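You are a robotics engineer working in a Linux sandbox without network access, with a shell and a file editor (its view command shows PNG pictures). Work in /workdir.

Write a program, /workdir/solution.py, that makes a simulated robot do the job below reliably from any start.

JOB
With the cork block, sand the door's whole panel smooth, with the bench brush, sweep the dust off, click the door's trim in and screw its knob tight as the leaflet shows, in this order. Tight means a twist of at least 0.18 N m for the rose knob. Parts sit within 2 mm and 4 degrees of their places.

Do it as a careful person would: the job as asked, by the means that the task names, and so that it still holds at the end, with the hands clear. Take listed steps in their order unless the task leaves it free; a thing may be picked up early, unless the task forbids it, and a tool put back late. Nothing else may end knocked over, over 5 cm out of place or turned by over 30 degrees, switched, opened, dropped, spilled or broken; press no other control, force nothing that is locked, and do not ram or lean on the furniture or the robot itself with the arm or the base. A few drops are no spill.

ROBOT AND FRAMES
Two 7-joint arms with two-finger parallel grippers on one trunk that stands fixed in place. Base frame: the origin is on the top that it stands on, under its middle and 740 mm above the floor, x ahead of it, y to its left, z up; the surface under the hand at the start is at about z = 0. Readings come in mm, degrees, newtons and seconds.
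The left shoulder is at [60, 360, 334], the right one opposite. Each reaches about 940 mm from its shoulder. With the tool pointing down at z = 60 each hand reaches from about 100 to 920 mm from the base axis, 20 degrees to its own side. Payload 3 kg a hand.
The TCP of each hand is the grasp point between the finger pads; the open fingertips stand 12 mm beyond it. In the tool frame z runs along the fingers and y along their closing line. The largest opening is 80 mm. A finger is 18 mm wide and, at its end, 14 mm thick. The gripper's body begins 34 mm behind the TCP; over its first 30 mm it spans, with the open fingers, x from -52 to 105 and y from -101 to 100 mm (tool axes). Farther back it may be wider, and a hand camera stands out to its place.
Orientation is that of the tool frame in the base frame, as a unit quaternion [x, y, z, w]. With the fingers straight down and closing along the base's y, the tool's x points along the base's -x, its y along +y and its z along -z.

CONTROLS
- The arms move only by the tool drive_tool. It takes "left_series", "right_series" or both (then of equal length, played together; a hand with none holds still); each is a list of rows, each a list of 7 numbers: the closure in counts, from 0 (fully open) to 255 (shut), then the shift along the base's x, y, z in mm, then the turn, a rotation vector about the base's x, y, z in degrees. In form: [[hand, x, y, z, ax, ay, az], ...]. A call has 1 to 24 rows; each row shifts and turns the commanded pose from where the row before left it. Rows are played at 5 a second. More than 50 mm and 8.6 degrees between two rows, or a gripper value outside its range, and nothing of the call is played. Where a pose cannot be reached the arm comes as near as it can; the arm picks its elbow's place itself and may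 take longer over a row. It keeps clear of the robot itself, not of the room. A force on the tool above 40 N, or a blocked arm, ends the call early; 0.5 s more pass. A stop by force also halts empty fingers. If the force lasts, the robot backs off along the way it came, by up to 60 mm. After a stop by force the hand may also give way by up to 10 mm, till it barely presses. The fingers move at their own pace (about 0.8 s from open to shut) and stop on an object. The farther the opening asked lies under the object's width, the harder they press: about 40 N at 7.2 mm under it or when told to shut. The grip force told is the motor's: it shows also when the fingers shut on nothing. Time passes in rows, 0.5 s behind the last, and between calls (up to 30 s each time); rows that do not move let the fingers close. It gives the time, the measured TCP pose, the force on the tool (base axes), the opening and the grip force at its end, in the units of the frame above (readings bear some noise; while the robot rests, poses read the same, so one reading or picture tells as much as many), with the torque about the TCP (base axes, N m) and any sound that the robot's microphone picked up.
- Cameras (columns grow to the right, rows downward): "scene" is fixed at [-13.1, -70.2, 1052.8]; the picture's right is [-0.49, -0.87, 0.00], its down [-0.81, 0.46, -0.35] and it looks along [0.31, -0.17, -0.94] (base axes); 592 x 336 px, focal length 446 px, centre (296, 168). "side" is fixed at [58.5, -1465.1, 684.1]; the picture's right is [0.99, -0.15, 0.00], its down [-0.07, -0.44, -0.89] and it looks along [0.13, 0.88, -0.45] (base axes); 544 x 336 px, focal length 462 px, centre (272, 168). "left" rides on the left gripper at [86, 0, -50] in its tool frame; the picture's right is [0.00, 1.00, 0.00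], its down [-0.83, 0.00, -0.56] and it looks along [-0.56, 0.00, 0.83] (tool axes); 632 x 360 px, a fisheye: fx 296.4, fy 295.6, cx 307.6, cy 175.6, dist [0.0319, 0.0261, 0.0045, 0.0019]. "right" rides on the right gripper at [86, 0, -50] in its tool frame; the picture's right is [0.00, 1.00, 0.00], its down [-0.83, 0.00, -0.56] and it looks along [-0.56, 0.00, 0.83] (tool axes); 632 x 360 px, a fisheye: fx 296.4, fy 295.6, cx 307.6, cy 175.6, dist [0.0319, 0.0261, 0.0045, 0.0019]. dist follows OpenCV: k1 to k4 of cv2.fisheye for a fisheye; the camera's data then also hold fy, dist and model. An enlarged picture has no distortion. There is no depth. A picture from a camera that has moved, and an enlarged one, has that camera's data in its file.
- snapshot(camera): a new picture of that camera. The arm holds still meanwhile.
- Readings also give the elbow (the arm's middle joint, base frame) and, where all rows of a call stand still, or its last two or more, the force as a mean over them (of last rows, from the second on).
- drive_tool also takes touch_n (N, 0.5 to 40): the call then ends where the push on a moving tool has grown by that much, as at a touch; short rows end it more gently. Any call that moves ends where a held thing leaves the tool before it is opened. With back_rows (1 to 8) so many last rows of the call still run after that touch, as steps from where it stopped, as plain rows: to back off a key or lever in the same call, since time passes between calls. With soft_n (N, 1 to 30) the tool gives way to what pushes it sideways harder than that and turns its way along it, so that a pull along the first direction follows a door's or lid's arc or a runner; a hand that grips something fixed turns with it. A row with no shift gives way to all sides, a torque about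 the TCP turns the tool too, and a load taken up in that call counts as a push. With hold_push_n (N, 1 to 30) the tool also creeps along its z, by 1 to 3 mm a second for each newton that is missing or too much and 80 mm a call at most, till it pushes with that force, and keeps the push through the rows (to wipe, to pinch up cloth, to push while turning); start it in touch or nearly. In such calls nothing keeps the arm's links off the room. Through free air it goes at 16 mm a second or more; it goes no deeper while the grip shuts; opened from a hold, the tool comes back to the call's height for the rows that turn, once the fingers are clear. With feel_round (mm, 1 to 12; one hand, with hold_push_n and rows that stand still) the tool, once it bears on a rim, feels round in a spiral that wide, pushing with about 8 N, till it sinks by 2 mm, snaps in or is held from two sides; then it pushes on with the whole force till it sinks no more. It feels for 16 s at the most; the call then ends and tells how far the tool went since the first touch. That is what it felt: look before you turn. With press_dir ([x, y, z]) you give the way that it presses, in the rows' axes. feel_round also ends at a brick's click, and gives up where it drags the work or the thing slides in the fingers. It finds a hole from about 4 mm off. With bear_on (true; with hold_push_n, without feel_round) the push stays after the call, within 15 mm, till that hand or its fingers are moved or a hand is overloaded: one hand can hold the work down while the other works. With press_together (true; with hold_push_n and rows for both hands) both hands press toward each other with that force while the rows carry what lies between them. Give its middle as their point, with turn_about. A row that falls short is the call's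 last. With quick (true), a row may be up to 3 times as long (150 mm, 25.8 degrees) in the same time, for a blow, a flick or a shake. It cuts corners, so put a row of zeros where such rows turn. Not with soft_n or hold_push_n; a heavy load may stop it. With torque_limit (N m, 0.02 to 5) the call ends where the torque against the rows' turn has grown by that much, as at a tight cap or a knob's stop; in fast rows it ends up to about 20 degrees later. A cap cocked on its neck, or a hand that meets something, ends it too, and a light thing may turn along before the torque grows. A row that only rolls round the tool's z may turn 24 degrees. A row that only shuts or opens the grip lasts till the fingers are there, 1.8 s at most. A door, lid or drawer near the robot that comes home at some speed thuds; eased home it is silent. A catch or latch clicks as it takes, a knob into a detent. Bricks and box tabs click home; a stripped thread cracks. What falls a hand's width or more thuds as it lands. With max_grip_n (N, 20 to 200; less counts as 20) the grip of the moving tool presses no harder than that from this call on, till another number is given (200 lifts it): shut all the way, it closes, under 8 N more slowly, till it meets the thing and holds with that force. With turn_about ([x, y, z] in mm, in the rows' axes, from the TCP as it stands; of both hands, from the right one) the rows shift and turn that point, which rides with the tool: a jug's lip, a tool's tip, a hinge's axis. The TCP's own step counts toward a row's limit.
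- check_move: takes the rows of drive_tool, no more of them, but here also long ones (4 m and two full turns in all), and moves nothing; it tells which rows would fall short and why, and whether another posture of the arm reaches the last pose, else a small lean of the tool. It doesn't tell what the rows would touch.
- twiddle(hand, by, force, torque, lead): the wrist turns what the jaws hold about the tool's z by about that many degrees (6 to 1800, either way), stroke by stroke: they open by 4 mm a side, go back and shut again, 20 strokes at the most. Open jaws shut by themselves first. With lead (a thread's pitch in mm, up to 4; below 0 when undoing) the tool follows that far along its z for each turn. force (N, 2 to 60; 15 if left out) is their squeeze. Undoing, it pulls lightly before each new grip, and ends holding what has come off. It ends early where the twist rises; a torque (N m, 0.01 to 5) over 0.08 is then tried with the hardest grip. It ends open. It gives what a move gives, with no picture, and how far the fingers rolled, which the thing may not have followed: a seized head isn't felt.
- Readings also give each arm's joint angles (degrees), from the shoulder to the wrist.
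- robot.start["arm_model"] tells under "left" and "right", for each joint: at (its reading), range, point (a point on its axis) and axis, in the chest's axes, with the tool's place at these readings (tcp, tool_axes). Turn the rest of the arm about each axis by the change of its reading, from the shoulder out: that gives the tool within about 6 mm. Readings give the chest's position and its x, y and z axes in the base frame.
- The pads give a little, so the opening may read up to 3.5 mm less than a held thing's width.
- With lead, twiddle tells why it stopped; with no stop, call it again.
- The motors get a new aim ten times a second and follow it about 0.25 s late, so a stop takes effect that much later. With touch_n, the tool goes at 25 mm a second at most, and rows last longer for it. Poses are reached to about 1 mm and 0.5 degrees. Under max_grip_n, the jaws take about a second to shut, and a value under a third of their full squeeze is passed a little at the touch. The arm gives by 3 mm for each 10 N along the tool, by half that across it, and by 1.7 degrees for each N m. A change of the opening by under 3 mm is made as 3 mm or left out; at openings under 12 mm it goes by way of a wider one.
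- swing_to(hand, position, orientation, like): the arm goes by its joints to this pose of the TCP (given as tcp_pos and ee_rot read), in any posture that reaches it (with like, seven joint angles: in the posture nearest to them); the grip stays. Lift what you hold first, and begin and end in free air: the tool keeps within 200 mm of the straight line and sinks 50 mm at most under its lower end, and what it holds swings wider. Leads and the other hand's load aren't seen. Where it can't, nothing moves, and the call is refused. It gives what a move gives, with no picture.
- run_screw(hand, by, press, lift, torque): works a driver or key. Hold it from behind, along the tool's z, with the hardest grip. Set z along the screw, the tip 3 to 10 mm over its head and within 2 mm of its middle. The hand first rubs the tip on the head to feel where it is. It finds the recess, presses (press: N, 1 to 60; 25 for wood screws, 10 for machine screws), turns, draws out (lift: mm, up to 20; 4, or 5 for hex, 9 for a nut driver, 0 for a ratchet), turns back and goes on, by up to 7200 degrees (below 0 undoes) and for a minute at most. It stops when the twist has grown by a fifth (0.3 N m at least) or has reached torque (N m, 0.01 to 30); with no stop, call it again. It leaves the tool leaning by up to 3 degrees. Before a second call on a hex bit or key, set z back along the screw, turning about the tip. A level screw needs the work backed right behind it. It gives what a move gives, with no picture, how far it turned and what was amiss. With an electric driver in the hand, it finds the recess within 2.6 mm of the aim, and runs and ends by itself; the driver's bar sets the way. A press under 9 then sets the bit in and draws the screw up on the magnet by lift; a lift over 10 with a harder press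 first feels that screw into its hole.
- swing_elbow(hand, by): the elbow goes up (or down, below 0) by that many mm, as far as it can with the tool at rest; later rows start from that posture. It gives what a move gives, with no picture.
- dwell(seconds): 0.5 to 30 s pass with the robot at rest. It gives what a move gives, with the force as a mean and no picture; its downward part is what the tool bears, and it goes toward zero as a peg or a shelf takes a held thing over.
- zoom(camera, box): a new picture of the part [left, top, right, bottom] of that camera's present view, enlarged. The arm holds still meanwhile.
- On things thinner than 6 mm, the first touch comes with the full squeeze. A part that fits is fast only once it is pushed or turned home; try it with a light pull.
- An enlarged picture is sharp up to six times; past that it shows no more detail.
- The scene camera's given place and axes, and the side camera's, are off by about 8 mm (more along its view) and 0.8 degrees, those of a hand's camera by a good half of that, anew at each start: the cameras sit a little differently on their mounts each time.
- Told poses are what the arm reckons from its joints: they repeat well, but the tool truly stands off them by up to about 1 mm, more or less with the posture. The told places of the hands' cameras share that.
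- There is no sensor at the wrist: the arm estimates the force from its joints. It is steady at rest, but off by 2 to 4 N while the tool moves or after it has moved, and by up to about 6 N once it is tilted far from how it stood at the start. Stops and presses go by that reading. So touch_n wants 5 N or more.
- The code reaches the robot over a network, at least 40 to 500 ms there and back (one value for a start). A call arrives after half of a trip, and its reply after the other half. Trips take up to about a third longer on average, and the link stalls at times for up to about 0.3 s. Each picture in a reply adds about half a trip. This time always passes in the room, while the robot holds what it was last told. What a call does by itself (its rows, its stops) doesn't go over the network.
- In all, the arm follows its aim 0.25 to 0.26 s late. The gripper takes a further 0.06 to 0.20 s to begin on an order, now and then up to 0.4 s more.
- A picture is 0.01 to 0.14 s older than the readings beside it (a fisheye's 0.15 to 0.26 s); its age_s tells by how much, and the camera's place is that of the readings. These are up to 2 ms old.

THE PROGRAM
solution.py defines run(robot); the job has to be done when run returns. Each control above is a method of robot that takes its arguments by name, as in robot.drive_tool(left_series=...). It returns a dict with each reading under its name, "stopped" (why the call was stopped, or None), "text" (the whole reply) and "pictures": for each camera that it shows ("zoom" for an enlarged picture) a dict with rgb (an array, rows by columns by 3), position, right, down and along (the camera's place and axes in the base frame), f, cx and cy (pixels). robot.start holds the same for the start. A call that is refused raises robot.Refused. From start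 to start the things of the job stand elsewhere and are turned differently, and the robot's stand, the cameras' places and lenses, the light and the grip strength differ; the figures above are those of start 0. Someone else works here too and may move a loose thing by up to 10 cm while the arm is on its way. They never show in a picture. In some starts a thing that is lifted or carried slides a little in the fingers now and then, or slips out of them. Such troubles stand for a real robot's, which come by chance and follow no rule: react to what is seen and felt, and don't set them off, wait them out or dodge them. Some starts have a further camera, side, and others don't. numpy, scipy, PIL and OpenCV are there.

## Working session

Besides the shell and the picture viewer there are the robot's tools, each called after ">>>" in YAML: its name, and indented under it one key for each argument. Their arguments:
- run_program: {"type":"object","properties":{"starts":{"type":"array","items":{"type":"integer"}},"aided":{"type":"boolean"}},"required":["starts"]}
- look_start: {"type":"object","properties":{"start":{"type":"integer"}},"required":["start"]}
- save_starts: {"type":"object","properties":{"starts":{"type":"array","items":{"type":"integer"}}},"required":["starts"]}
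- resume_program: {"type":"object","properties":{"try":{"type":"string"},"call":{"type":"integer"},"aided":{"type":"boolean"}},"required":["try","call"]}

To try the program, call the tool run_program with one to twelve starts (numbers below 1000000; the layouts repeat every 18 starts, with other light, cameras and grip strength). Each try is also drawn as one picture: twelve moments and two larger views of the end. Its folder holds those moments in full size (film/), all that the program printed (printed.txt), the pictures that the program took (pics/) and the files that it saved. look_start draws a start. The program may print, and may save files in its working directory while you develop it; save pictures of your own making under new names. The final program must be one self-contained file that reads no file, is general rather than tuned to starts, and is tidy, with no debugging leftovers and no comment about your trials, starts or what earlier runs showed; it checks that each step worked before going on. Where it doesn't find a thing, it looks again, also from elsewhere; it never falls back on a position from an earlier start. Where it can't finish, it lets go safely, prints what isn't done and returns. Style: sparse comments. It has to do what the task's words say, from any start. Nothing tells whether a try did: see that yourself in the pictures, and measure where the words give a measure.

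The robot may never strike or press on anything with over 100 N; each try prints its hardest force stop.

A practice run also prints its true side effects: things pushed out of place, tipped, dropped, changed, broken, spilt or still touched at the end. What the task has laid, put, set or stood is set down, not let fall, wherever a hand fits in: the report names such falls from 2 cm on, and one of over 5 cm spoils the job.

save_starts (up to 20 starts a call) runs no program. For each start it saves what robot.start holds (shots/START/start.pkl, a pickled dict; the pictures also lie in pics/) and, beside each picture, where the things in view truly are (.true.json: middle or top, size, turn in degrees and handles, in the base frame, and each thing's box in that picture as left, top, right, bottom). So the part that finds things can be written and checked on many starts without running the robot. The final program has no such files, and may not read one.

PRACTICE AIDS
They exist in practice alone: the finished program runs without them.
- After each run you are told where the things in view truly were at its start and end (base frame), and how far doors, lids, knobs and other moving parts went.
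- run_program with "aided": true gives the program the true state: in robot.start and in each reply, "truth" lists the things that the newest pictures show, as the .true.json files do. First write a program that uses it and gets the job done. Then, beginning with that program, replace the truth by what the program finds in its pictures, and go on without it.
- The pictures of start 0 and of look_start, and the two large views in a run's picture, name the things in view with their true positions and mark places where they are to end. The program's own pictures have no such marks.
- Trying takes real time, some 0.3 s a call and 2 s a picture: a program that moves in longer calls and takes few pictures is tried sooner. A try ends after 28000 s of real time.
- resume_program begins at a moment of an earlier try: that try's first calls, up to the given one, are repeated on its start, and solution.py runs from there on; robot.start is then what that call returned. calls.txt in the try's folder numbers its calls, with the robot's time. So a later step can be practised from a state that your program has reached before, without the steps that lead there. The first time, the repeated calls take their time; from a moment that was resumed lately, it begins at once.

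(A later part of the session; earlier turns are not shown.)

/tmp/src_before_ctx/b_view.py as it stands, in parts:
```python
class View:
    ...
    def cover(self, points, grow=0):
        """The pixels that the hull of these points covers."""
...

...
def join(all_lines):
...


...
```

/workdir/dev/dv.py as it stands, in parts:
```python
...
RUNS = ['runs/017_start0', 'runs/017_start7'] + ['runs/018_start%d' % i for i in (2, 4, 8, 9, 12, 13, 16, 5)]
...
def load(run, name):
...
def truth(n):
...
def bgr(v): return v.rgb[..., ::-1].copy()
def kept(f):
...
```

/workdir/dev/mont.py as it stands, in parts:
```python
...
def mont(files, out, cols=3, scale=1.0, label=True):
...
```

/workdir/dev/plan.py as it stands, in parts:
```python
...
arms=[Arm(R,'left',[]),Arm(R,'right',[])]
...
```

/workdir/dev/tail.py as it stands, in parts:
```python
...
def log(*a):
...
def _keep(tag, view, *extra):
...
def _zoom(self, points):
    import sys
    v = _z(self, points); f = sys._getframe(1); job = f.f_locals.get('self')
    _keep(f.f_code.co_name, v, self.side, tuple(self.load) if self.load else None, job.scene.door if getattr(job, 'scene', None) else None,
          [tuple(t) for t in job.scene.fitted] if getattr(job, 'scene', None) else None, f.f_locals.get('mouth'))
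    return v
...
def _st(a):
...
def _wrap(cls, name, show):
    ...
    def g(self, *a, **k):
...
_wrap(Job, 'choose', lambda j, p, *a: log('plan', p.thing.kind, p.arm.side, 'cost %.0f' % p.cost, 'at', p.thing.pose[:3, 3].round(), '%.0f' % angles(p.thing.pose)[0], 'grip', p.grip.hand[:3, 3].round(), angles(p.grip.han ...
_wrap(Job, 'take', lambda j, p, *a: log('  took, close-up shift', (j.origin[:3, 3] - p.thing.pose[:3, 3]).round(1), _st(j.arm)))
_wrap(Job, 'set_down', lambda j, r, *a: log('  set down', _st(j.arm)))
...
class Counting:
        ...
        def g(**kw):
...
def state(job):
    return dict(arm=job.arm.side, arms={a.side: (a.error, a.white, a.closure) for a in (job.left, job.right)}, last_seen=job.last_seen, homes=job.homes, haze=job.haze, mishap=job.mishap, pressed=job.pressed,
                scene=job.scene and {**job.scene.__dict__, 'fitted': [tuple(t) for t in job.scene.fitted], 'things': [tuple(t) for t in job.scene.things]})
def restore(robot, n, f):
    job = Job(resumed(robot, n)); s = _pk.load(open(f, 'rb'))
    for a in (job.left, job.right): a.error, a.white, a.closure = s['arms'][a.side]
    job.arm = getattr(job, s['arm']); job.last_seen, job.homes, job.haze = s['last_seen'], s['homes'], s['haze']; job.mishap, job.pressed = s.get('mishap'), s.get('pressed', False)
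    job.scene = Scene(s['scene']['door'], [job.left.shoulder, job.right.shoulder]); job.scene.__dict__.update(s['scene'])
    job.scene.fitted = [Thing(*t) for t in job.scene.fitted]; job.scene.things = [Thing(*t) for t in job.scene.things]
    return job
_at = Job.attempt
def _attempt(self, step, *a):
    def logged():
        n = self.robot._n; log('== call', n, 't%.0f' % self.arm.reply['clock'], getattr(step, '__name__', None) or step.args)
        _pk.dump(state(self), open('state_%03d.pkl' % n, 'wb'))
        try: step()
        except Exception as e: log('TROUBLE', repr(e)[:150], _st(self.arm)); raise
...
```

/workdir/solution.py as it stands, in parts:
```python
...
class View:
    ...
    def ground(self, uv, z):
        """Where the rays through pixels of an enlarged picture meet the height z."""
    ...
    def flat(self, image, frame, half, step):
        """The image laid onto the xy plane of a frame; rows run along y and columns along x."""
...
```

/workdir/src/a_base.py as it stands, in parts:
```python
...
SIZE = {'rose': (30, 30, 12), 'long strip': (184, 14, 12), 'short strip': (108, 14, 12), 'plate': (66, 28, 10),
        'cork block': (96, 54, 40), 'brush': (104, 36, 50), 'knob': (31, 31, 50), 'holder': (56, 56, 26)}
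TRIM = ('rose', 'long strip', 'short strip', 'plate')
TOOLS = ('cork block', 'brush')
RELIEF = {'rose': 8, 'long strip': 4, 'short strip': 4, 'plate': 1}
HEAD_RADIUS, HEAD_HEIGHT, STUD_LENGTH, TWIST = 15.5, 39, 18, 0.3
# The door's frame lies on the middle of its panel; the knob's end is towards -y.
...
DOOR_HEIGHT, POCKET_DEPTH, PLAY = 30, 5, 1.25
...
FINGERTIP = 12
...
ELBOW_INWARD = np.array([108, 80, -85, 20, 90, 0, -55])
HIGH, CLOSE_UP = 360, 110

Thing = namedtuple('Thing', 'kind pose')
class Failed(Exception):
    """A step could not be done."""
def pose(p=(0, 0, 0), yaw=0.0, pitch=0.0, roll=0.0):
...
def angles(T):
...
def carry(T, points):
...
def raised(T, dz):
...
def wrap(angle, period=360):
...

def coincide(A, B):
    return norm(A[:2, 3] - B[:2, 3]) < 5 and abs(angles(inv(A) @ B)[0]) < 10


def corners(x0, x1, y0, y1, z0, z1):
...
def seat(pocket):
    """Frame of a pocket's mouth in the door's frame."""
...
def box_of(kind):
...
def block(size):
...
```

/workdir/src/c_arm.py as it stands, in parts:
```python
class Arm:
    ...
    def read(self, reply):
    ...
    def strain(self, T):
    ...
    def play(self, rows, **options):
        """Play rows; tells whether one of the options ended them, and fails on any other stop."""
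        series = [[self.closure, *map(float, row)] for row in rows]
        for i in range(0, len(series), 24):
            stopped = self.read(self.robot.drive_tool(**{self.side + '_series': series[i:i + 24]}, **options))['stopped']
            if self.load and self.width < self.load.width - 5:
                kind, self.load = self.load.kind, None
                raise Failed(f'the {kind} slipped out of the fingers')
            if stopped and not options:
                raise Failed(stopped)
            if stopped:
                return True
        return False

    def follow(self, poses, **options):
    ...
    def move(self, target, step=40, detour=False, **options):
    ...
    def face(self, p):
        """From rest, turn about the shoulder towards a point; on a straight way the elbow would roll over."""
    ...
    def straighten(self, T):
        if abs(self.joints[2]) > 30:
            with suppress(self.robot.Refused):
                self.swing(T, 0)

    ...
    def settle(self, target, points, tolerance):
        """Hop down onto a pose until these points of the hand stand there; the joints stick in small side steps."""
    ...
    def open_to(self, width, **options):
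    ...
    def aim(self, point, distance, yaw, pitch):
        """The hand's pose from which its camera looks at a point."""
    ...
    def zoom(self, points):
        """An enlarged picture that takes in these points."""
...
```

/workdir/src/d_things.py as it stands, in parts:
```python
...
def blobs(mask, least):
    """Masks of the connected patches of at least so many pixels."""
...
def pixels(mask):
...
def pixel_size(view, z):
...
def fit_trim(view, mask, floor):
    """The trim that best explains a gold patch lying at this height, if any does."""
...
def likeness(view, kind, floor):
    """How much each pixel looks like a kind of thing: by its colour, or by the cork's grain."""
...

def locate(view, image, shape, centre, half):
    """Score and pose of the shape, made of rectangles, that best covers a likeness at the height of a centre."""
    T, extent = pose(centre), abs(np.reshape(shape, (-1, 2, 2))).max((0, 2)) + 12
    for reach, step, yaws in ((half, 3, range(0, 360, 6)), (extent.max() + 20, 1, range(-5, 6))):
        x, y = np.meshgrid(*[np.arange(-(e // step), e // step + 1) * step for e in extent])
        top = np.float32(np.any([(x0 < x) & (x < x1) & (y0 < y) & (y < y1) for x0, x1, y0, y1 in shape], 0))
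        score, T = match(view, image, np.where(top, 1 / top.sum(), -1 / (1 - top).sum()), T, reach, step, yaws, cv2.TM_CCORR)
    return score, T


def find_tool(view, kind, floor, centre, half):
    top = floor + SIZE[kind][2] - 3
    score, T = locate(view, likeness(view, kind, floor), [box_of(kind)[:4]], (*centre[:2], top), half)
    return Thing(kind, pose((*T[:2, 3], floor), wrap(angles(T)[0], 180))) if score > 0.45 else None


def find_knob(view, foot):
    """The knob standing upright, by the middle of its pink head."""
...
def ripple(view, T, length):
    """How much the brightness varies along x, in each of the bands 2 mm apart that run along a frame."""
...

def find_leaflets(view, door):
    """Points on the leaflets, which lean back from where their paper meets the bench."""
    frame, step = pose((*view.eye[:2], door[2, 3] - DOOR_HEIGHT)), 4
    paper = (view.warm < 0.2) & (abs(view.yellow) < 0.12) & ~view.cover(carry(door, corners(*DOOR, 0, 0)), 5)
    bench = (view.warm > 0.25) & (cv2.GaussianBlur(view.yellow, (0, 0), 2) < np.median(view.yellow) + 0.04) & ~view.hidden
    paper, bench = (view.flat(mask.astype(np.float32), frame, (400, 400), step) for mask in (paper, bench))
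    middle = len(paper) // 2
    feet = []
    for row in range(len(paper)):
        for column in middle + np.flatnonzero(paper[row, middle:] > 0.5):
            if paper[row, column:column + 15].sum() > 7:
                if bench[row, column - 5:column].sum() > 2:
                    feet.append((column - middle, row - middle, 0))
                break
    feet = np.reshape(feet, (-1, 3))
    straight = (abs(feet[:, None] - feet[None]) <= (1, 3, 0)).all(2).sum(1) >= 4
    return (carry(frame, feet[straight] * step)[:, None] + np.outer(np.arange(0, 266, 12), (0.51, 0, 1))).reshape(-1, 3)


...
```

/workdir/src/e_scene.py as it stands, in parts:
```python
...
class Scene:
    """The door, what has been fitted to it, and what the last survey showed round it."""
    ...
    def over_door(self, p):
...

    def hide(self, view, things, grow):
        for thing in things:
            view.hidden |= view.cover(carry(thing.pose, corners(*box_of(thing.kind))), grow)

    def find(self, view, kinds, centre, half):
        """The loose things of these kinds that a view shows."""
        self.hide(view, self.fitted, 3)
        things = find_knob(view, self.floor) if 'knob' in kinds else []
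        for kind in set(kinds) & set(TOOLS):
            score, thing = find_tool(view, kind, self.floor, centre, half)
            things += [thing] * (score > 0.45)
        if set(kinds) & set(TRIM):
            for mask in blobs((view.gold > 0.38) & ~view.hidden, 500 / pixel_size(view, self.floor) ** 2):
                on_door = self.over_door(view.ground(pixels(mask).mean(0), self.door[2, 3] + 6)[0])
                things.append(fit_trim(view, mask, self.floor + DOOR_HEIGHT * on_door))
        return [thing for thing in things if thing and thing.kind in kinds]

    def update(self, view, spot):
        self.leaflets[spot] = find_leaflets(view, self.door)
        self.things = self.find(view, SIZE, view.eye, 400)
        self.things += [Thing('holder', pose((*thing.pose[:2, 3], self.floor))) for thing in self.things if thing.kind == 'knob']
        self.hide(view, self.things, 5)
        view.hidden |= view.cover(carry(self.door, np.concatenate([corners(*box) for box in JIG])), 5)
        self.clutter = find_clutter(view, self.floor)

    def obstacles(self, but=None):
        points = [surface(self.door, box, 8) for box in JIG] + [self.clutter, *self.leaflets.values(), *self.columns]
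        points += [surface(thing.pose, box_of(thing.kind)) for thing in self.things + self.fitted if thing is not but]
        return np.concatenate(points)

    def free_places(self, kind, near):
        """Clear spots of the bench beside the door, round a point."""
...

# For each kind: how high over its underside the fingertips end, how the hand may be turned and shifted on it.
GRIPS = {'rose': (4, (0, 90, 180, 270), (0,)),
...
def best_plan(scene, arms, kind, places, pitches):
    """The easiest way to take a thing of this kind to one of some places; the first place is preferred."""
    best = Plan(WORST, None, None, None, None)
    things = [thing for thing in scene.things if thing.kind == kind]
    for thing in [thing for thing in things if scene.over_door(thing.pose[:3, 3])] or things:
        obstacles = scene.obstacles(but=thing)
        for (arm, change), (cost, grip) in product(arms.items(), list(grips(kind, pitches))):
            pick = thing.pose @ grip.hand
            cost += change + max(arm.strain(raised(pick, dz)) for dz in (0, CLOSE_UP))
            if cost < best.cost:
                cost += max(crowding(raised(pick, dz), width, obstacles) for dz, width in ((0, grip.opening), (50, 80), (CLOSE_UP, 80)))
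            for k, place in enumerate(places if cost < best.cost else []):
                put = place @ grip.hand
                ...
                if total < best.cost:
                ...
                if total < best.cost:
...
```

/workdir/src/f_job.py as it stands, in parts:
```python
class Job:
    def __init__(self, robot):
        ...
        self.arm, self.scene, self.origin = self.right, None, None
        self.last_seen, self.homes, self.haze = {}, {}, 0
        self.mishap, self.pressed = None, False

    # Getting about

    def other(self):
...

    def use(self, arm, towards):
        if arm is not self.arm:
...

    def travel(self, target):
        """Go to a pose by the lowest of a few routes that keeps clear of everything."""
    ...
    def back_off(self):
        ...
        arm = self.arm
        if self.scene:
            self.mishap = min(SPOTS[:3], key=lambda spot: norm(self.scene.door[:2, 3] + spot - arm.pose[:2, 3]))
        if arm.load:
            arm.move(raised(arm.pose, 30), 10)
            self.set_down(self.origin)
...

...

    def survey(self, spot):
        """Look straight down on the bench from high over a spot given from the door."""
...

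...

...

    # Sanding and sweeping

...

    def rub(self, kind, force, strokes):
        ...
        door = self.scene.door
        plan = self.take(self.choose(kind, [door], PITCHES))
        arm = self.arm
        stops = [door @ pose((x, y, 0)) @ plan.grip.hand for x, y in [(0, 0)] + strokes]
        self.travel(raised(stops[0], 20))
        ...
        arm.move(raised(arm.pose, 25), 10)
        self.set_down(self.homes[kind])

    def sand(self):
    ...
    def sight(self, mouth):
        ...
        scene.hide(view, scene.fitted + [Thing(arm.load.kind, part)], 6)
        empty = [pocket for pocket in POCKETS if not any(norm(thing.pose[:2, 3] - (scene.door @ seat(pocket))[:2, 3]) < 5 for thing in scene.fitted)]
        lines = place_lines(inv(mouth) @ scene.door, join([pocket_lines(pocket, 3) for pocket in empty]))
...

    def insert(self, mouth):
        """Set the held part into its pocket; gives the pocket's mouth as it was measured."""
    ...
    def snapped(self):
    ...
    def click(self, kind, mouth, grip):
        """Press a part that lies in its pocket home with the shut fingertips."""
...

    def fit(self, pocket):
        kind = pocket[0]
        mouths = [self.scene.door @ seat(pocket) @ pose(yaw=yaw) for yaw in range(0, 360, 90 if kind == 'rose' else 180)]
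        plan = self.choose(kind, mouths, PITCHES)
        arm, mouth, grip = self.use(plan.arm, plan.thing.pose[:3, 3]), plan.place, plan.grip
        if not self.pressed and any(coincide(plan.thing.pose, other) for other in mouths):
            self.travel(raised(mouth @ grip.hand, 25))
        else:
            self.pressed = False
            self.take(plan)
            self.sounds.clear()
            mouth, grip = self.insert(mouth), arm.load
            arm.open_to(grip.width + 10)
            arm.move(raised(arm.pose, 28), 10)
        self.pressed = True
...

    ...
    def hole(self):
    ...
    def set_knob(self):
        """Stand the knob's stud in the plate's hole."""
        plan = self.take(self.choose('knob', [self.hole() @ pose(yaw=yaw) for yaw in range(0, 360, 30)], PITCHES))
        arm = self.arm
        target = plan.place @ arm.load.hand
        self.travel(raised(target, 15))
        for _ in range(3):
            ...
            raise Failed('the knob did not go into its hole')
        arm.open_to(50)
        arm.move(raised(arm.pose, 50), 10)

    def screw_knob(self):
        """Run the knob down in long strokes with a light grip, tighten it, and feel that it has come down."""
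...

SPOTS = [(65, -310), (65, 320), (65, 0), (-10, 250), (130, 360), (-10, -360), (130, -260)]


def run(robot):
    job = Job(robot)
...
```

```bash
cd /workdir; python3 - <<'EOF'
import re
def sub(f, a, b, n=1):
    s = open(f).read(); assert s.count(a) >= 1, (f, a); open(f, 'w').write(s.replace(a, b) if n == 0 else s.replace(a, b, n))

# base
sub('src/a_base.py', '''def coincide(A, B):
    return norm(A[:2, 3] - B[:2, 3]) < 5 and abs(angles(inv(A) @ B)[0]) < 10
''', '''def apart(A, B):
    return norm(A[:2, 3] - B[:2, 3])
''')
sub('src/a_base.py', '''HEAD_RADIUS, HEAD_HEIGHT''', '''# Outlines from above, made of rectangles, of the things that aren't plain boxes; a top that lies sideways points along x.
OUTLINES = {'rose': [[(-15, 15, -15, 15)], [(-9, 3, -15, 15), (2, 6, -11, 11), (5, 9, -7, 7)]],
            'knob': [[(-11, 8, -15.5, 15.5), (7, 12, -11, 11), (-22, -10, -8, 8)]]}
HEAD_RADIUS, HEAD_HEIGHT''')
# arm
sub('src/c_arm.py', '''        if abs(self.joints[2]) > 30:
''', '''        """Swing back to the usual posture if the way here has rolled the elbow or the wrist over."""
        if abs(self.joints[2]) > 30 or abs(self.joints[4]) > 120 or apart(self.pose, T) > 20:
''')
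# things
sub('src/d_things.py', '''def locate(view, image, shape, centre, half):
    """Score and pose of the shape, made of rectangles, that best covers a likeness at the height of a centre."""
    T, extent = pose(centre), abs(np.reshape(shape, (-1, 2, 2))).max((0, 2)) + 12
''', '''def locate(view, image, shape, T, half):
    """Score and pose of the shape, made of rectangles, that best covers a likeness on the xy plane of a frame."""
    extent = abs(np.reshape(shape, (-1, 2, 2))).max((0, 2)) + 12
''')
sub('src/d_things.py', '''[box_of(kind)[:4]], (*centre[:2], top), half)''', '''[box_of(kind)[:4]], pose((*centre[:2], top)), half)''')
sub('src/d_things.py', '''def find_leaflets(''', '''def find_astray(view, kind, frame, half):
    """Pose of a thing that may lie any way up, and whether it is upright; a long thing's top points up or along y."""
    image = np.where(view.hidden, np.float32(0.4), likeness(view, kind, frame[2, 3]))
    frame = raised(frame, 33 if kind in TOOLS else 14)
    fits = [locate(view, image, shape, frame, half) for shape in OUTLINES.get(kind, [[box_of(kind)[:4]]])]
    best = np.argmax([score for score, _ in fits])
    score, T = fits[best]
    if score < 0.42:
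        return None
    upright, period = kind != 'knob', 180
    if kind == 'rose':
        upright, period = best == 0 and ripple(view, T, 30)[4:9].mean() > 0.008, (90, 180)[best]
    elif kind == 'brush':
        bands = np.median(view.flat(view.light, T, (40, 24), 4), 1)
        upright, T = min(bands[[0, -1]]) > bands[6] - 0.5, T @ pose(yaw=180 * (bands[0] > bands[-1]))
        T = T @ pose((0, -9 * (not upright), 0))
    elif 'strip' in kind:
        bands = ripple(view, T, SIZE[kind][0])
        upright, T = bands[5:8].min() > 0.012, T @ pose(yaw=180 * (bands[:6].sum() > bands[7:].sum()))
    yaw = angles(inv(frame) @ T)[0]
    return T @ pose(yaw=wrap(yaw, period if upright or kind == 'rose' else 360) - yaw), upright


def find_leaflets(''')
# scene
sub('src/e_scene.py', '''    def hide(self, view''', '''    def level(self, p):
        """Height of whatever a thing at this place would rest on."""
        points = self.obstacles()
        return points[norm(points[:, :2] - p[:2], axis=1) < 6, 2].max(initial=self.floor)

    def hide(self, view''')
s = open('src/e_scene.py').read()
a = s.index("        things = find_knob(view, self.floor)"); b = s.index("    def update(self")
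s = s[:a] + '''        things = []
        for on_door, level in enumerate((self.floor, self.door[2, 3])):
            found = [find_tool(view, kind, level, centre, half) for kind in kinds if kind in TOOLS]
            if 'knob' in kinds:
                found.append(find_knob(view, max(level, self.floor + SIZE['holder'][2] - STUD_LENGTH)))
            if set(kinds) & set(TRIM):
                found += [fit_trim(view, mask, level) for mask in blobs(likeness(view, 'trim', level), 500 / pixel_size(view, level) ** 2)
                          if self.over_door(view.ground(pixels(mask).mean(0), self.door[2, 3] + 6)[0]) == on_door]
            things += [thing for thing in found if thing and thing.kind in kinds and self.over_door(thing.pose[:3, 3]) == on_door]
        return things

''' + s[b:]
a = s.index("# For each kind: how high")
s = s[:a] + '''# For each kind: how high over its underside the fingertips end, how the hand may be turned and shifted on it,
# and the gap between it and each open finger.
GRIPS = {'rose': (4, (0, 90, 180, 270), (0,), 9),
         'long strip': (4, (0, 180), (-15, -30, 0), 9),
         'short strip': (4, (0, 180), (0, -15, 15, -30, 30), 9),
         'plate': (3.5, (0, 90, 180, 270), (0,), 9),
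         'cork block': (14, (0, 180), (0,), 9),
         'brush': (27, (0, 180), (0,), 9),
         'knob': (29, range(0, 360, 30), (0,), 9)}
ASTRAY_GRIPS = {**GRIPS, 'long strip': (4, (0, 180), (0, -20, 20, -40, 40), 9), 'brush': (14, (0, 180), (0,), 21),
                'knob': (2, (0, 180), (0,), 9)}

Grip = namedtuple('Grip', 'kind hand width opening')
Plan = namedtuple('Plan', 'cost arm thing grip place')
PITCHES, AWKWARD, WORST = (20, 10, 28, 0), 30, 90


def make_grip(kind, tips, yaw, shift, pitch, gap):
    """A grip gives the hand's pose in the thing's frame."""
    hand = pose(yaw=yaw) @ pose((shift, 0, 0), 0, pitch)
    hand[2, 3] = tips - carry(hand, corners(-9, 9, 0, 0, -FINGERTIP, 0))[:, 2].min()
    width = SIZE[kind][yaw % 180 == 0]
    return Grip(kind, hand, width, min(width + 2 * gap, 80))


def grips(kind, table, pitches):
    """Ways to hold a thing, each with its cost."""
    tips, yaws, shifts, gap = table[kind]
    for yaw, shift, pitch, narrow in product(yaws, shifts, pitches, (0, 1)):
        grip = make_grip(kind, tips, yaw, shift, pitch, gap - 4 * narrow)
        yield abs(pitch - 17) / 10 + abs(shift - shifts[0]) / 10 + narrow + (grip.width > 60), grip


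def best_plan(scene, arms, things, places, table=GRIPS, pitches=PITCHES):
    """The easiest way to take one of these things to one of these places; the first place is preferred."""
    best = Plan(WORST, None, None, None, None)
    for thing in things:
        obstacles = scene.obstacles(but=thing)
        for (arm, change), (cost, grip) in product(arms.items(), grips(thing.kind, table, pitches)):
''' + s[s.index("            pick = thing.pose @ grip.hand"):]
s = s.replace('''    def obstacles(self, but=None):''', '''    def candidates(self, kind):
        """The things of a kind; one that lies on the door comes before all others."""
        things = [thing for thing in self.things if thing.kind == kind]
        return [thing for thing in things if self.over_door(thing.pose[:3, 3])] or things

    def obstacles(self, but=None):''')
open('src/e_scene.py', 'w').write(s)

# job
f = 'src/f_job.py'
sub(f, '''        self.last_seen, self.homes, self.haze = {}, {}, 0
        self.mishap, self.pressed = None, False
''', '''        self.last_seen, self.homes, self.haze = {}, {}, 0
        # The kind of the thing that has been touched and is not yet known to lie safely again.
        self.astray = None
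''')
sub(f, '''    def use(self, arm, towards):''', '''    def arms(self):
        """Each arm with the cost of changing to it."""
        return {self.arm: 0, self.other(): 3}

    def use(self, arm, towards):''')
sub(f, '''        if self.scene:
            self.mishap = min(SPOTS[:3], key=lambda spot: norm(self.scene.door[:2, 3] + spot - arm.pose[:2, 3]))
        if arm.load:
''', '''        if arm.load and not self.snapped():
''')
sub(f, '''            try:
                step()
                return True''', '''            try:
                if self.astray and not self.snapped():
                    self.retrieve()
                step()
                return True''')
s = open(f).read()
a = s.index("    def survey(self, spot)"); b = s.index("    # Sanding and sweeping")
s = s[:a] + '''    def look_down(self, point, distance, half):
        target = self.arm.aim(point, distance, 0, 34)
        if self.arm.strain(target) > 10:
            target = self.use(self.other(), point).aim(point, distance, 0, 34)
        self.travel(target)
        self.arm.straighten(target)
        self.arm.open_to(80)
        return self.arm.zoom(point + corners(-half, half, -half, half, 0, 0))

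    def survey(self, spot):
        """Look over the bench from high over a spot given from the door."""
        self.scene.update(self.look_down(np.array([*self.scene.door[:2, 3] + spot, self.scene.floor]), 480, 400), spot)
        self.last_seen.update({thing.kind: spot for thing in self.scene.things})

    def choose(self, kind, places):
        """Look for a thing, from one spot after another, until there is a way to take it."""
        scene = self.scene
        for spot in dict.fromkeys([self.last_seen.get(kind, SPOTS[0]), *SPOTS]):
            self.survey(spot)
            plan = best_plan(scene, self.arms(), scene.candidates(kind), places)
            if plan.cost > AWKWARD and kind in TRIM:
                aside = best_plan(scene, self.arms(), scene.candidates(kind), scene.free_places(kind, self.arm.pose[:3, 3]),
                                  pitches=(*PITCHES, -10, -20))
                if aside.cost + 10 < plan.cost:
                    self.take(aside)
                    self.set_down(aside.place)
                    self.astray = None
                    self.survey(spot)
                    plan = best_plan(scene, self.arms(), scene.candidates(kind), places)
            if plan.arm:
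                return plan
        raise Failed(f'no {kind} was seen that can be taken')

    # Taking and putting down

    def grasp(self, T, grip, above):
        """Lower the open fingers round a thing until they are there or touch something, and lift it."""
        arm, pick = self.arm, T @ grip.hand
        self.origin, self.astray = T, grip.kind
        arm.open_to(grip.opening)
        arm.move(raised(pick, above + 7), 25)
        arm.settle(raised(pick, above), np.zeros((1, 3)), 0.5)
        if arm.move(pick, 5, touch_n=14):
            arm.move(raised(arm.pose, 3))
        arm.open_to(0, max_grip_n=200)
        if arm.width < 7:
            raise Failed(f'the fingers did not close on the {grip.kind}')
        x, _, z = carry(inv(pick), arm.pose[:3, 3])
        arm.load = grip._replace(hand=grip.hand @ pose((x, 0, z)), width=arm.width)
        arm.move(raised(arm.pose, 25), 10)

    def take(self, plan):
        """Look closely at the planned thing, grip it and check the grip."""
        arm, thing, grip = self.use(plan.arm, plan.thing.pose[:3, 3]), plan.thing, plan.grip
        self.scene.things = [other for other in self.scene.things if other is not thing]
        arm.open_to(80)
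        self.travel(raised(thing.pose @ grip.hand, CLOSE_UP))
        view = arm.zoom(carry(thing.pose, block(np.add(SIZE[thing.kind], (60, 60, 0)))))
        near = [found.pose for found in self.scene.find(view, [thing.kind], thing.pose[:3, 3], 100) if apart(found.pose, thing.pose) < 12]
        if not near:
            raise Failed(f'the {thing.kind} is no longer where it was seen')
        yaw = angles(thing.pose)[0]
        T = pose(near[0][:3, 3], yaw + wrap(angles(near[0])[0] - yaw, 90))
        self.homes.setdefault(thing.kind, T @ pose(yaw=angles(grip.hand)[0]))
        self.grasp(T, grip, SIZE[thing.kind][2] + 14 - GRIPS[thing.kind][0])
        if not -4.5 < arm.width - grip.width < 1.2 or arm.load.hand[2, 3] - grip.hand[2, 3] > 3:
            raise Failed(f'the {thing.kind} does not sit right in the fingers')

    def set_down(self, place):
        arm, grip = self.arm, self.arm.load
        self.travel(raised(place @ grip.hand, 20))
        arm.move(raised(place @ grip.hand, -12), 1.5, touch_n=6)
        arm.open_to(max(grip.opening, min(grip.width + 10, 80)))
        arm.move(raised(arm.pose, 60), 15)

    # Recovering what has gone astray

    def seek(self, kind, near, tray):
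        """Find a thing that may lie any way up, first from high up and then from right over it."""
        scene = self.scene

        def look(p, distance, reach):
            frame, half = pose((*p[:2], scene.level(p)), angles(tray)[0]), SIZE[kind][0] / 2 + reach
            view = self.look_down(frame[:3, 3], distance, half)
            scene.hide(view, scene.fitted + [thing for thing in scene.things if thing.kind != 'holder'], 3)
            return find_astray(view, kind, frame, half)
        for p in [near] + [scene.door[:2, 3] + spot for spot in SPOTS[:3]]:
            found = look(p, 450, 220)
            found = found and look(found[0][:3, 3], 280, 45)
            if found:
                T, upright = found
                return pose((*T[:2, 3], scene.level(T[:3, 3])), angles(T)[0]), upright
        raise Failed(f'the {kind} was not found again')

    def pick_up(self, arm, T, grip):
        self.use(arm, T[:3, 3])
        self.travel(raised(T @ grip.hand, 80))
        self.grasp(T, grip, 45)

    def hand_over(self, kind, T):
        """Roll a long thing a quarter turn about its length by passing it from the right hand to the left."""
        giver, taker = self.right, self.left
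        self.pick_up(giver, T, make_grip(kind, ASTRAY_GRIPS[kind][0], 0, 35, 0, ASTRAY_GRIPS[kind][3]))
        self.travel(pose(MEETING))
        giver.move(pose(MEETING, roll=45))
        grip = make_grip(kind, GRIPS[kind][0], 0, -35, 0, 15)
        target = giver.pose @ inv(giver.load.hand) @ pose((0, -giver.width / 2, grip.width / 2), roll=-90) @ grip.hand
        taker.open_to(grip.opening)
        taker.face(np.add(MEETING, (0, 200, 0)))
        taker.move(target @ pose((0, 0, 90)))
        taker.move(target, 5, touch_n=14)
        taker.open_to(0, max_grip_n=200)
        if taker.width > 7:
            self.arm, taker.load = taker, grip._replace(width=taker.width)
        idle = self.other()
        idle.open_to(min(idle.width + 24, 80))
        idle.move(idle.pose @ pose((0, 0, 90)), 15)
        idle.move(idle.rest, detour=True)
        self.arm.move(pose(self.arm.pose[:3, 3]))
        self.origin = T @ pose(yaw=180 * (self.arm is taker))

    def retrieve(self):
        """Lay the thing that has gone astray on the panel and turn it the right way up; the knob stays in the hand."""
        kind, near, tray = self.astray, self.arm.pose[:3, 3], self.scene.door @ pose((25, 0, 0), 90)
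        for _ in range(8):
            self.astray = None
            T, upright = self.seek(kind, near, tray)
            near = tray[:3, 3]
            if kind == 'knob' and min(apart(T, self.homes[kind]), apart(T, self.hole())) < 9:
                return
            if apart(T, tray) > 30 or abs(angles(inv(tray) @ T)[0]) > 30:
                # The knob is laid down stud first, so that it comes to rest on stud and head.
                places = [tray @ pose((0, 0, 5), yaw, -25 * (kind == 'knob')) for yaw in (0, 180)]
                plan = best_plan(self.scene, self.arms(), [Thing(kind, T)], places, ASTRAY_GRIPS)
                if not plan.arm:
                    raise Failed(f'the {kind} lies where it cannot be taken')
                self.pick_up(plan.arm, T, plan.grip)
                self.set_down(plan.place)
            elif upright:
                self.last_seen[kind] = SPOTS[2]
                return
            elif kind == 'knob':
                self.pick_up(self.right, T, make_grip(kind, 1.5, 0, 0, 43, 9))
                lying = pose((0, 0, HEAD_RADIUS), 0, KNOB_LEAN) @ pose((0, 0, -HEAD_HEIGHT))
                self.origin, self.arm.load = T @ lying, self.arm.load._replace(hand=inv(lying) @ self.arm.load.hand)
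                return
            elif kind == 'rose':
                self.pick_up(self.right, T, make_grip(kind, 1.5, 0, 0, 45, 9))
                self.set_down(tray @ pose((15, 0, 15), 0, -70))
            else:
                self.hand_over(kind, T)
                self.set_down(self.origin)
        raise Failed(f'the {kind} could not be set upright')

''' + s[b:]
s = s.replace('''        plan = self.take(self.choose(kind, [door], PITCHES))
        arm = self.arm
        stops = [door @ pose((x, y, 0)) @ plan.grip.hand for''', '''        self.take(self.choose(kind, [door]))
        arm = self.arm
        stops = [door @ pose((x, y, 0)) @ arm.load.hand for''')
s = s.replace('''        self.set_down(self.homes[kind])
''', '''        self.set_down(self.homes[kind] @ pose(yaw=angles(arm.load.hand)[0]))
        self.astray = None
''')
s = s.replace('''if not any(norm(thing.pose[:2, 3] - (scene.door @ seat(pocket))[:2, 3]) < 5 for thing in scene.fitted)]''', '''if all(apart(thing.pose, scene.door @ seat(pocket)) > 5 for thing in scene.fitted)]''')
a = s.index("    def fit(self, pocket)"); b = s.index("    # Knob")
s = s[:a] + '''    def fit(self, pocket):
        kind, mouth = pocket[0], self.scene.door @ seat(pocket)
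        if not self.snapped():
            plan = self.choose(kind, [mouth @ pose(yaw=yaw) for yaw in range(0, 360, 90 if kind == 'rose' else 180)])
            self.take(plan)
            mouth, grip = self.insert(plan.place), self.arm.load
            self.arm.open_to(grip.width + 10)
            self.arm.move(raised(self.arm.pose, 28), 10)
            self.click(kind, mouth, grip)
        self.astray = None
        self.sounds.clear()
        self.scene.fitted.append(Thing(kind, raised(mouth, -POCKET_DEPTH)))

''' + s[b:]
s = s.replace('''        plan = self.take(self.choose('knob', [self.hole() @ pose(yaw=yaw) for yaw in range(0, 360, 30)], PITCHES))
        arm = self.arm
        target = plan.place @ arm.load.hand
''', '''        places = [self.hole() @ pose(yaw=yaw) for yaw in range(0, 360, 15)]
        if self.arm.load:
            place = min(places, key=lambda T: self.arm.strain(T @ self.arm.load.hand))
        else:
            plan = self.choose('knob', places)
            self.take(plan)
            place = plan.place
        arm = self.arm
        target = place @ arm.load.hand
''')
s = s.replace('''        arm.open_to(50)
        arm.move(raised(arm.pose, 50), 10)
''', '''        arm.open_to(50)
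        self.astray = None
        arm.move(raised(arm.pose, 50), 10)
''')
s = s.replace('''SPOTS = [(65, -310), (65, 320), (65, 0), (-10, 250), (130, 360), (-10, -360), (130, -260)]


''', '')
open(f, 'w').write(s)
sub('src/a_base.py', '''HIGH, CLOSE_UP = 360, 110
''', '''HIGH, CLOSE_UP, MEETING = 360, 110, (470, 0, 260)
# Where the bench is looked at, from the door: on its right, on its left, over it, and then elsewhere.
SPOTS = [(65, -310), (65, 320), (65, 0), (-10, 250), (130, 360), (-10, -360), (130, -260)]
''')
sub('src/a_base.py', 'HEAD_RADIUS, HEAD_HEIGHT, STUD_LENGTH, TWIST = 15.5, 39, 18, 0.3', 'HEAD_RADIUS, HEAD_HEIGHT, STUD_LENGTH, KNOB_LEAN, TWIST = 15.5, 39, 18, 68, 0.3')

# dev tail
f = 'dev/tail.py'
sub(f, ", mishap=job.mishap, pressed=job.pressed,", ", astray=job.astray,")
sub(f, "job.mishap, job.pressed = s.get('mishap'), s.get('pressed', False)", "job.astray = s.get('astray')")
sub(f, "_wrap(Job, 'take', lambda j, p, *a: log('  took, close-up shift', (j.origin[:3, 3] - p.thing.pose[:3, 3]).round(1), _st(j.arm)))",
 "_wrap(Job, 'take', lambda j, r, p: log('  took, close-up shift', (j.origin[:3, 3] - p.thing.pose[:3, 3]).round(1), _st(j.arm)))\n"
 "_wrap(Job, 'pick_up', lambda j, r, a, T, g: log('  picked up', g.hand[:3, 3].round(), angles(g.hand)[:2].round(), 'dz %.1f' % (a.load.hand[2, 3] - g.hand[2, 3]), _st(a)))\n"
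 "_wrap(Job, 'seek', lambda j, r, k, *a: log('  seek', k, r[0][:3, 3].round(1), '%.0f' % angles(r[0])[0], 'upright' if r[1] else 'not upright'))")
sub(f, "_keep(f.f_code.co_name, v,", "_keep((f.f_back if f.f_code.co_name == 'look_down' else f).f_code.co_name, v,")
sub(f, '''        n = self.robot._n; log('== call', n, 't%.0f' % self.arm.reply['clock'], getattr(step, '__name__', None) or step.args)
        _pk.dump(state(self), open('state_%03d.pkl' % n, 'wb'))
        try: step()''', '''        if not self.arm.load: _mark(self, getattr(step, '__name__', None) or step.args)
        try: step()''')
sub(f, '''_at = Job.attempt''', '''def _mark(job, what):
    n = job.robot._n; log('== call', n, 't%.0f' % job.arm.reply['clock'], what)
    _pk.dump(state(job), open('state_%03d.pkl' % n, 'wb'))
_rt = Job.retrieve
def _retrieve(self):
    _mark(self, 'retrieve ' + self.astray)
    try: _rt(self)
    except Exception as e: log('TROUBLE', repr(e)[:150], _st(self.arm)); raise
Job.retrieve = _retrieve
_at = Job.attempt''')
EOF
dev/build.sh dev/tail.py; cat dev/dv.py; cat dev/plan.py; python3 -m pyflakes solution.py 2>/dev/null | head
```

```text
import sys, glob, pickle, json
import numpy as np, cv2
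sys.path.insert(0, '/workdir/dev')
from mont import mont
exec(''.join(open(f).read() for f in sorted(glob.glob('/workdir/src/[a-y]_*.py'))))
np.set_printoptions(precision=2, suppress=True, linewidth=170)
RUNS = ['runs/017_start0', 'runs/017_start7'] + ['runs/018_start%d' % i for i in (2, 4, 8, 9, 12, 13, 16, 5)]
def cal(run): return pickle.load(open(run + '/cal.pkl', 'rb'))
def load(run, name):
    pic, hand = pickle.load(open(f'{run}/{name}.pkl', 'rb')); c = cal(run)
    e = c[3] if name[0] == 'l' else c[2]
    p, h = pickle.load(open(f"{run}/{'l' if name[0] == 'l' else 'r'}c1.pkl", 'rb'))
    v = View(p, h, e, 80, 0); w = np.median(v.flat(v.logs, c[0] @ pose((0, 134, 0)), (80, 4), 1), (0, 1))
    return View(pic, hand, e, 80, w - w[1])
def truth(n):
    seen = {}
    for f in glob.glob(f'/workdir/shots/{n % 18}/pics/*.true.json'):
        d = json.load(open(f)); d = d if isinstance(d, list) else d.get('things', d)
        for t in d: seen[(t['name'], tuple(t['centre']))] = t
    return list(seen.values())
def bgr(v): return v.rgb[..., ::-1].copy()
def kept(f):
    pic, hand, (error, width, white), extra = pickle.load(open(glob.glob(f)[0], 'rb'))
    return View(pic, hand, error, width, white), extra
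exec(open('/workdir/dev/dv.py').read())
import time
NAMES={'corner rose':'rose','long beading strip':'long strip','short beading strip':'short strip','leaf backplate':'plate','cork block':'cork block','bench brush':'brush','rose knob':'knob','knob holder':'holder'}
class R: start=pickle.load(open('shots/0/start.pkl','rb'))
arms=[Arm(R,'left',[]),Arm(R,'right',[])]
def scene(n):
    sc=Scene(pose((335,-284,30)),[a.shoulder for a in arms])
    for t in truth(n):
        k=NAMES.get(t['name'])
        if k and not any(th.kind==k and norm(th.pose[:2,3]-t['centre'][:2])<3 for th in sc.things):
            yaw=t['yaw']+90*(t['size'][1]>t['size'][0])
            sc.things.append(Thing(k,pose((*t['centre'][:2],t['foot_top_z'][0]),wrap(yaw,90 if k=='rose' else 180))))
        if t['name']=='door leaflet':
            p=grid([0],np.arange(-210,211,5),np.arange(0,266,12)); p[:,0]=-96+0.51*p[:,2]
            sc.leaflets[0]=carry(pose((*t['centre'][:2],0),t['yaw']+90),p)
    p=grid([0],np.arange(190,500,5),np.arange(0,266,12)); p[:,0]=518+0.51*p[:,2]; sc.leaflets[1]=p
    sc.clutter=np.concatenate([surface(pose((260,235,0)),(-15,15,-15,15,0,110))]+[surface(pose((x,165,0)),(-11,11,-11,11,0,14)) for x in (245,305,365)])
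    return sc
for n in (range(18) if __name__=="__main__" else []):
    sc=scene(n); out=[]; t0=time.time(); cur=arms[1]
    jobs=[(k,[sc.door]) for k in TOOLS]+[(p[0],[sc.door@seat(p)@pose(yaw=a) for a in range(0,360,90 if p[0]=='rose' else 180)]) for p in POCKETS]+[('knob',[sc.door@pose((0,-163,6),a) for a in range(0,360,30)])]
    for kind,places in jobs:
        p=best_plan(sc,{arms[0]:3,arms[1]:3,cur:0},kind,places,PITCHES)
        if not p.arm: out.append(kind[:2]+' NONE'); continue
        cur=p.arm
        out.append('%s%s %.0f/%.0f%s'%(kind[:2],p.arm.side[0].upper(),p.cost,angles(p.grip.hand)[1],'' if p.place is places[0] else '*'))
        if kind in TRIM:
            sc.things=[t for t in sc.things if t is not p.thing]; sc.fitted.append(Thing(kind,raised(p.place,-5)))
    print(n,' '.join(out),'%.1f'%(time.time()-t0))
```

```bash
cd /workdir; sed -i "s/p=best_plan(sc,{arms\[0\]:3,arms\[1\]:3,cur:0},kind,places,PITCHES)/p=best_plan(sc,{arms[0]:3,arms[1]:3,cur:0},sc.candidates(kind),places)/" dev/plan.py
cat > /tmp/b.py <<'EOF'
exec(open('/workdir/dev/dv.py').read())
import time
_l=locate; sc_=[]
def locate(*a):
    r=_l(*a); sc_.append('%.2f'%r[0]); return r
for run in sys.argv[1:]:
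  for f in sorted(glob.glob(run+'/*survey.pkl'))[:int(6)]+sorted(glob.glob(run+'/*survey.pkl'))[-2:]:
    v,ex=kept(f); sc=Scene(ex[2],[np.array((60,360,334.)),np.array((60,-360,334.))]); sc.fitted=[Thing(*t) for t in ex[3]]
    sc_.clear(); t=time.time(); th=sc.find(v,SIZE,v.eye,400)
    print(f[5:-11],v.eye[1].round(),' '.join(sc_),' '.join('%s(%.0f,%.0f,%.0f)'%(t.kind[:2],*t.pose[:3,3]) for t in th if t.kind not in TRIM), sum(t.kind in TRIM for t in th),'%.1fs'%(time.time()-t))
EOF
python3 /tmp/b.py runs/026_start22 runs/026_start27 runs/027_start21 runs/027_start35
```

```text
026_start22/011 -590.0 0.65 0.70 0.69 0.67 co(173,-586,-0) br(227,-678,-0) kn(569,-545,8) 1 0.6s
026_start22/014 -590.0 0.66 0.71 0.69 0.67 co(174,-588,-0) br(227,-677,-0) kn(569,-544,8) 1 0.6s
026_start22/017 -591.0 0.65 0.70 0.68 0.67 co(174,-588,-0) br(228,-678,-0) kn(569,-544,8) 1 0.6s
026_start22/018 41.0 0.34 0.29 0.42 0.28  8 1.0s
026_start22/023 40.0 0.38 0.31 0.42 0.30  7 1.0s
026_start22/026 41.0 0.35 0.27 0.40 0.28  6 0.9s
026_start22/055 -590.0 0.67 0.69 0.70 0.66 co(175,-588,-0) br(228,-677,-0) kn(569,-544,8) 1 0.5s
026_start22/058 -591.0 0.65 0.71 0.69 0.68 co(174,-589,-0) br(228,-678,-0) kn(569,-544,8) 0 0.5s
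026_start27/011 -592.0 0.60 0.82 0.69 0.79 co(311,-587,-0) br(165,-611,-0) kn(496,-539,8) 1 0.6s
026_start27/014 -593.0 0.60 0.82 0.69 0.79 co(311,-588,-0) br(165,-611,-0) kn(496,-540,8) 1 0.6s
026_start27/017 -593.0 0.59 0.82 0.68 0.80 co(311,-588,-0) br(164,-611,-0) kn(496,-540,8) 1 0.6s
026_start27/018 36.0 0.37 0.31 0.35 0.30  8 1.1s
026_start27/021 37.0 0.39 0.35 0.37 0.31  7 1.0s
026_start27/024 37.0 0.39 0.32 0.36 0.32  7 0.9s
026_start27/030 37.0 0.40 0.31 0.36 0.32  7 1.0s
026_start27/033 37.0 0.40 0.33 0.38 0.33  7 1.1s
027_start21/011 -592.0 0.62 0.83 0.68 0.79 co(203,-549,-0) br(247,-668,-0) kn(514,-568,8) 1 0.7s
027_start21/014 -592.0 0.63 0.82 0.69 0.78 co(204,-550,-0) br(248,-667,-0) kn(514,-567,8) 1 0.6s
027_start21/017 -593.0 0.60 0.82 0.68 0.78 co(202,-549,-0) br(247,-668,-0) kn(514,-567,8) 1 0.5s
027_start21/018 38.0 0.42 0.35 0.41 0.34  8 1.0s
027_start21/021 37.0 0.43 0.34 0.40 0.34  7 0.9s
027_start21/024 38.0 0.42 0.32 0.40 0.32  6 0.9s
027_start21/050 -593.0 0.64 0.82 0.69 0.77 co(204,-550,-0) br(247,-669,-0) kn(513,-568,8) 1 0.5s
027_start21/053 -593.0 0.64 0.80 0.71 0.75 co(203,-550,-0) br(247,-668,-0) kn(513,-567,8) 0 0.5s
027_start35/011 -588.0 0.51 0.76 0.58 0.72 co(386,-555,-0) br(279,-673,-0) kn(546,-531,8) 1 0.6s
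027_start35/014 -590.0 0.58 0.74 0.65 0.69 co(386,-559,-0) br(280,-674,-0) kn(546,-532,8) 1 0.5s
027_start35/017 -591.0 0.50 0.74 0.58 0.70 co(385,-559,-0) br(280,-675,-0) kn(546,-532,8) 1 0.6s
027_start35/018 42.0 0.47 0.39 0.45 0.39 co(651,151,-0) 8 1.0s
027_start35/021 41.0 0.48 0.43 0.47 0.42 co(651,150,-0) 7 0.9s
027_start35/024 41.0 0.52 0.43 0.51 0.42 co(651,22,-0) 6 0.9s
027_start35/042 -279.0 0.50 0.26 0.65 0.22 co(385,-559,-0) 4 0.6s
027_start35/045 -280.0 0.51 0.24 0.66 0.21 co(387,-559,-0) 4 0.6s
```

```bash
cd /workdir; cat > /tmp/b2.py <<'EOF'
exec(open('/workdir/dev/dv.py').read())
ims=[]
for f in ['027_start35/011','027_start35/024','026_start27/011','026_start22/011']:
    v,ex=kept('runs/'+f+'_survey.pkl'); ims+= [bgr(v), cv2.cvtColor((likeness(v,'cork block',0)*255).astype(np.uint8),cv2.COLOR_GRAY2BGR)]
print(v.rgb.shape)
mont(ims,'dev/m1.png',4,0.55)
EOF
python3 /tmp/b2.py
```

```text
(632, 632, 3)
```

View /workdir/dev/m1.png

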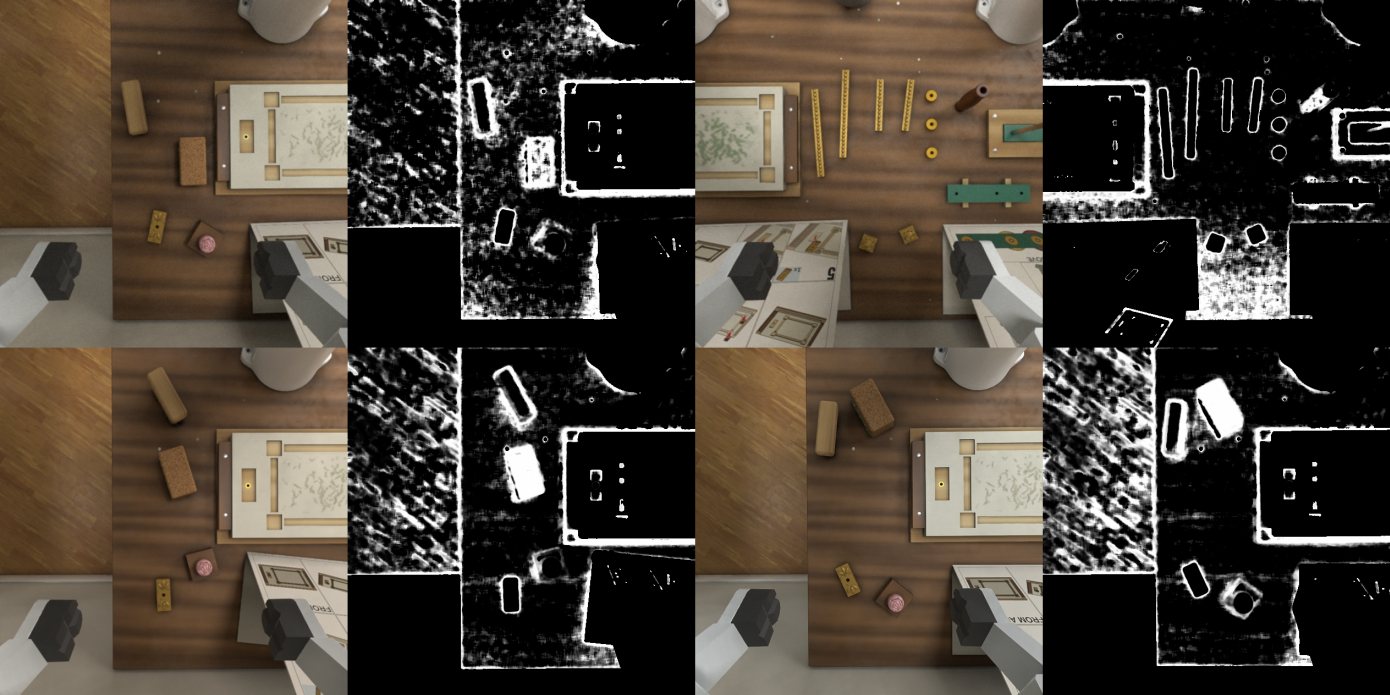

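```bash
cd /workdir; ls runs/018_start2 | head -30 | tr '\n' ' '; ls -d runs/0[12]* | tr '\n' ' '; cat > /tmp/b3.py <<'EOF'
exec(open('/workdir/dev/dv.py').read())
import re
def lk(view, floor, mode):
    scale = 1 / pixel_size(view, floor)
    yellow = cv2.GaussianBlur(view.yellow, (0, 0), 1.5 * scale)
    g = view.rgb.astype(np.float32).mean(2) + 4
    m = np.median(g)
    grey = {'log': np.log(g), 'sqrt': 2 * np.sqrt(g / m), 'lin': g / m}[mode]
    grain = abs(cv2.GaussianBlur(grey, (0, 0), 0.7 * scale) - cv2.GaussianBlur(grey, (0, 0), 1.8 * scale))
    grain = cv2.medianBlur(np.clip(grain * 5000, 0, 255).astype(np.uint8), 2 * int(5 * scale) + 1)
    like = np.clip((grain - np.median(grain)) / 30, 0, 1) * np.exp(-((yellow - 0.05) / 0.1) ** 4) * (view.warm > 0.35)
    return (like * ~view.hidden).astype(np.float32)
views=[]
for run in ['026_start22','026_start27','027_start21','027_start35']:
    fs=sorted(glob.glob('runs/%s/*survey.pkl'%run)); n=int(run.split('start')[1])
    views+=[(run[4:]+f[-14:-11],kept(f)[0],n) for f in (fs[0],fs[4])]
for run in RUNS:
    for f in sorted(glob.glob(run+'/r*.pkl')):
        nm=f.split('/')[-1][:-4]
        if nm.startswith('rs'): views.append((run[9:]+nm,load(run,nm),int(run.split('start')[1])))
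for name,v,n in views:
    c=[t for t in truth(n) if 'cork' in t['name']][0]['centre']; out=[]
    for mode in ('log','sqrt','lin'):
        im=lk(v,0,mode); sh=[box_of('cork block')[:4]]
        st=locate(v,im,sh,pose((c[0],c[1],37)),90)[0]
        im[v.cover(carry(pose(c),corners(-60,60,-60,60,0,20)))]=0
        sf=locate(v,im,sh,pose((*v.eye[:2],37)),400)[0]
        out.append('%s %.2f/%.2f'%(mode,st,sf))
    print(name,v.eye.round(),*out)
EOF
python3 /tmp/b3.py
```

```text
cal.pkl calls.txt film film.png lc1.pkl lc2.pkl lc3.pkl lc4.pkl ls.pkl lz.pkl pics printed.txt rc1.pkl rc2.pkl rc3.pkl rc4.pkl rc5.pkl rc6.pkl rs.pkl solution.py ts.pkl tz.pkl runs/010_start0 runs/011_start0 runs/012_start0 runs/013_start0 runs/014_start0 runs/015_start0 runs/016_start0 runs/016_start7 runs/017_start0 runs/017_start7 runs/018_start12 runs/018_start13 runs/018_start16 runs/018_start2 runs/018_start4 runs/018_start5 runs/018_start8 runs/018_start9 runs/019_start0 runs/020_start0 runs/021_start0 runs/022_start1 runs/023_start1 runs/024_start1 runs/025_start1 runs/026_start22 runs/026_start27 runs/027_start21 runs/027_start35 runs/028_start21 runs/029_start21 start22011 [ 398. -590.  483.] log 0.65/0.41 sqrt 0.68/0.42 lin 0.71/0.42
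start22023 [398.  40. 483.] log 0.00/0.38 sqrt 0.00/0.33 lin 0.00/0.32
start27011 [ 396. -592.  478.] log 0.60/0.37 sqrt 0.66/0.39 lin 0.72/0.38
start27021 [396.  37. 478.] log 0.00/0.39 sqrt 0.00/0.32 lin 0.00/0.32
start21011 [ 400. -592.  480.] log 0.62/0.47 sqrt 0.69/0.38 lin 0.73/0.39
start21021 [401.  37. 480.] log 0.00/0.43 sqrt 0.00/0.37 lin 0.00/0.34
start35011 [ 399. -588.  482.] log 0.50/0.42 sqrt 0.63/0.35 lin 0.72/0.41
start35021 [399.  41. 482.] log 0.00/0.48 sqrt 0.00/0.32 lin 0.00/0.31
start0rs [ 328. -428.  416.] log 0.53/0.43 sqrt 0.62/0.42 lin 0.70/0.39
start7rs [ 332. -431.  421.] log 0.57/0.44 sqrt 0.64/0.38 lin 0.69/0.38
start2rs [ 330. -428.  422.] log 0.53/0.43 sqrt 0.60/0.37 lin 0.65/0.38
start4rs [ 332. -431.  433.] log 0.57/0.51 sqrt 0.62/0.40 lin 0.67/0.40
start8rs [ 335. -431.  427.] log 0.66/0.39 sqrt 0.70/0.37 lin 0.73/0.38
start9rs [ 333. -434.  426.] log 0.55/0.41 sqrt 0.62/0.37 lin 0.67/0.39
start12rs [ 332. -431.  418.] log 0.37/0.57 sqrt 0.29/0.36 lin 0.23/0.41
start13rs [ 329. -430.  419.] log 0.38/0.41 sqrt 0.38/0.41 lin 0.36/0.45
start16rs [ 329. -427.  427.] log 0.66/0.36 sqrt 0.70/0.36 lin 0.72/0.36
start5rs [ 329. -427.  431.] log 0.46/0.42 sqrt 0.48/0.42 lin 0.49/0.42
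```

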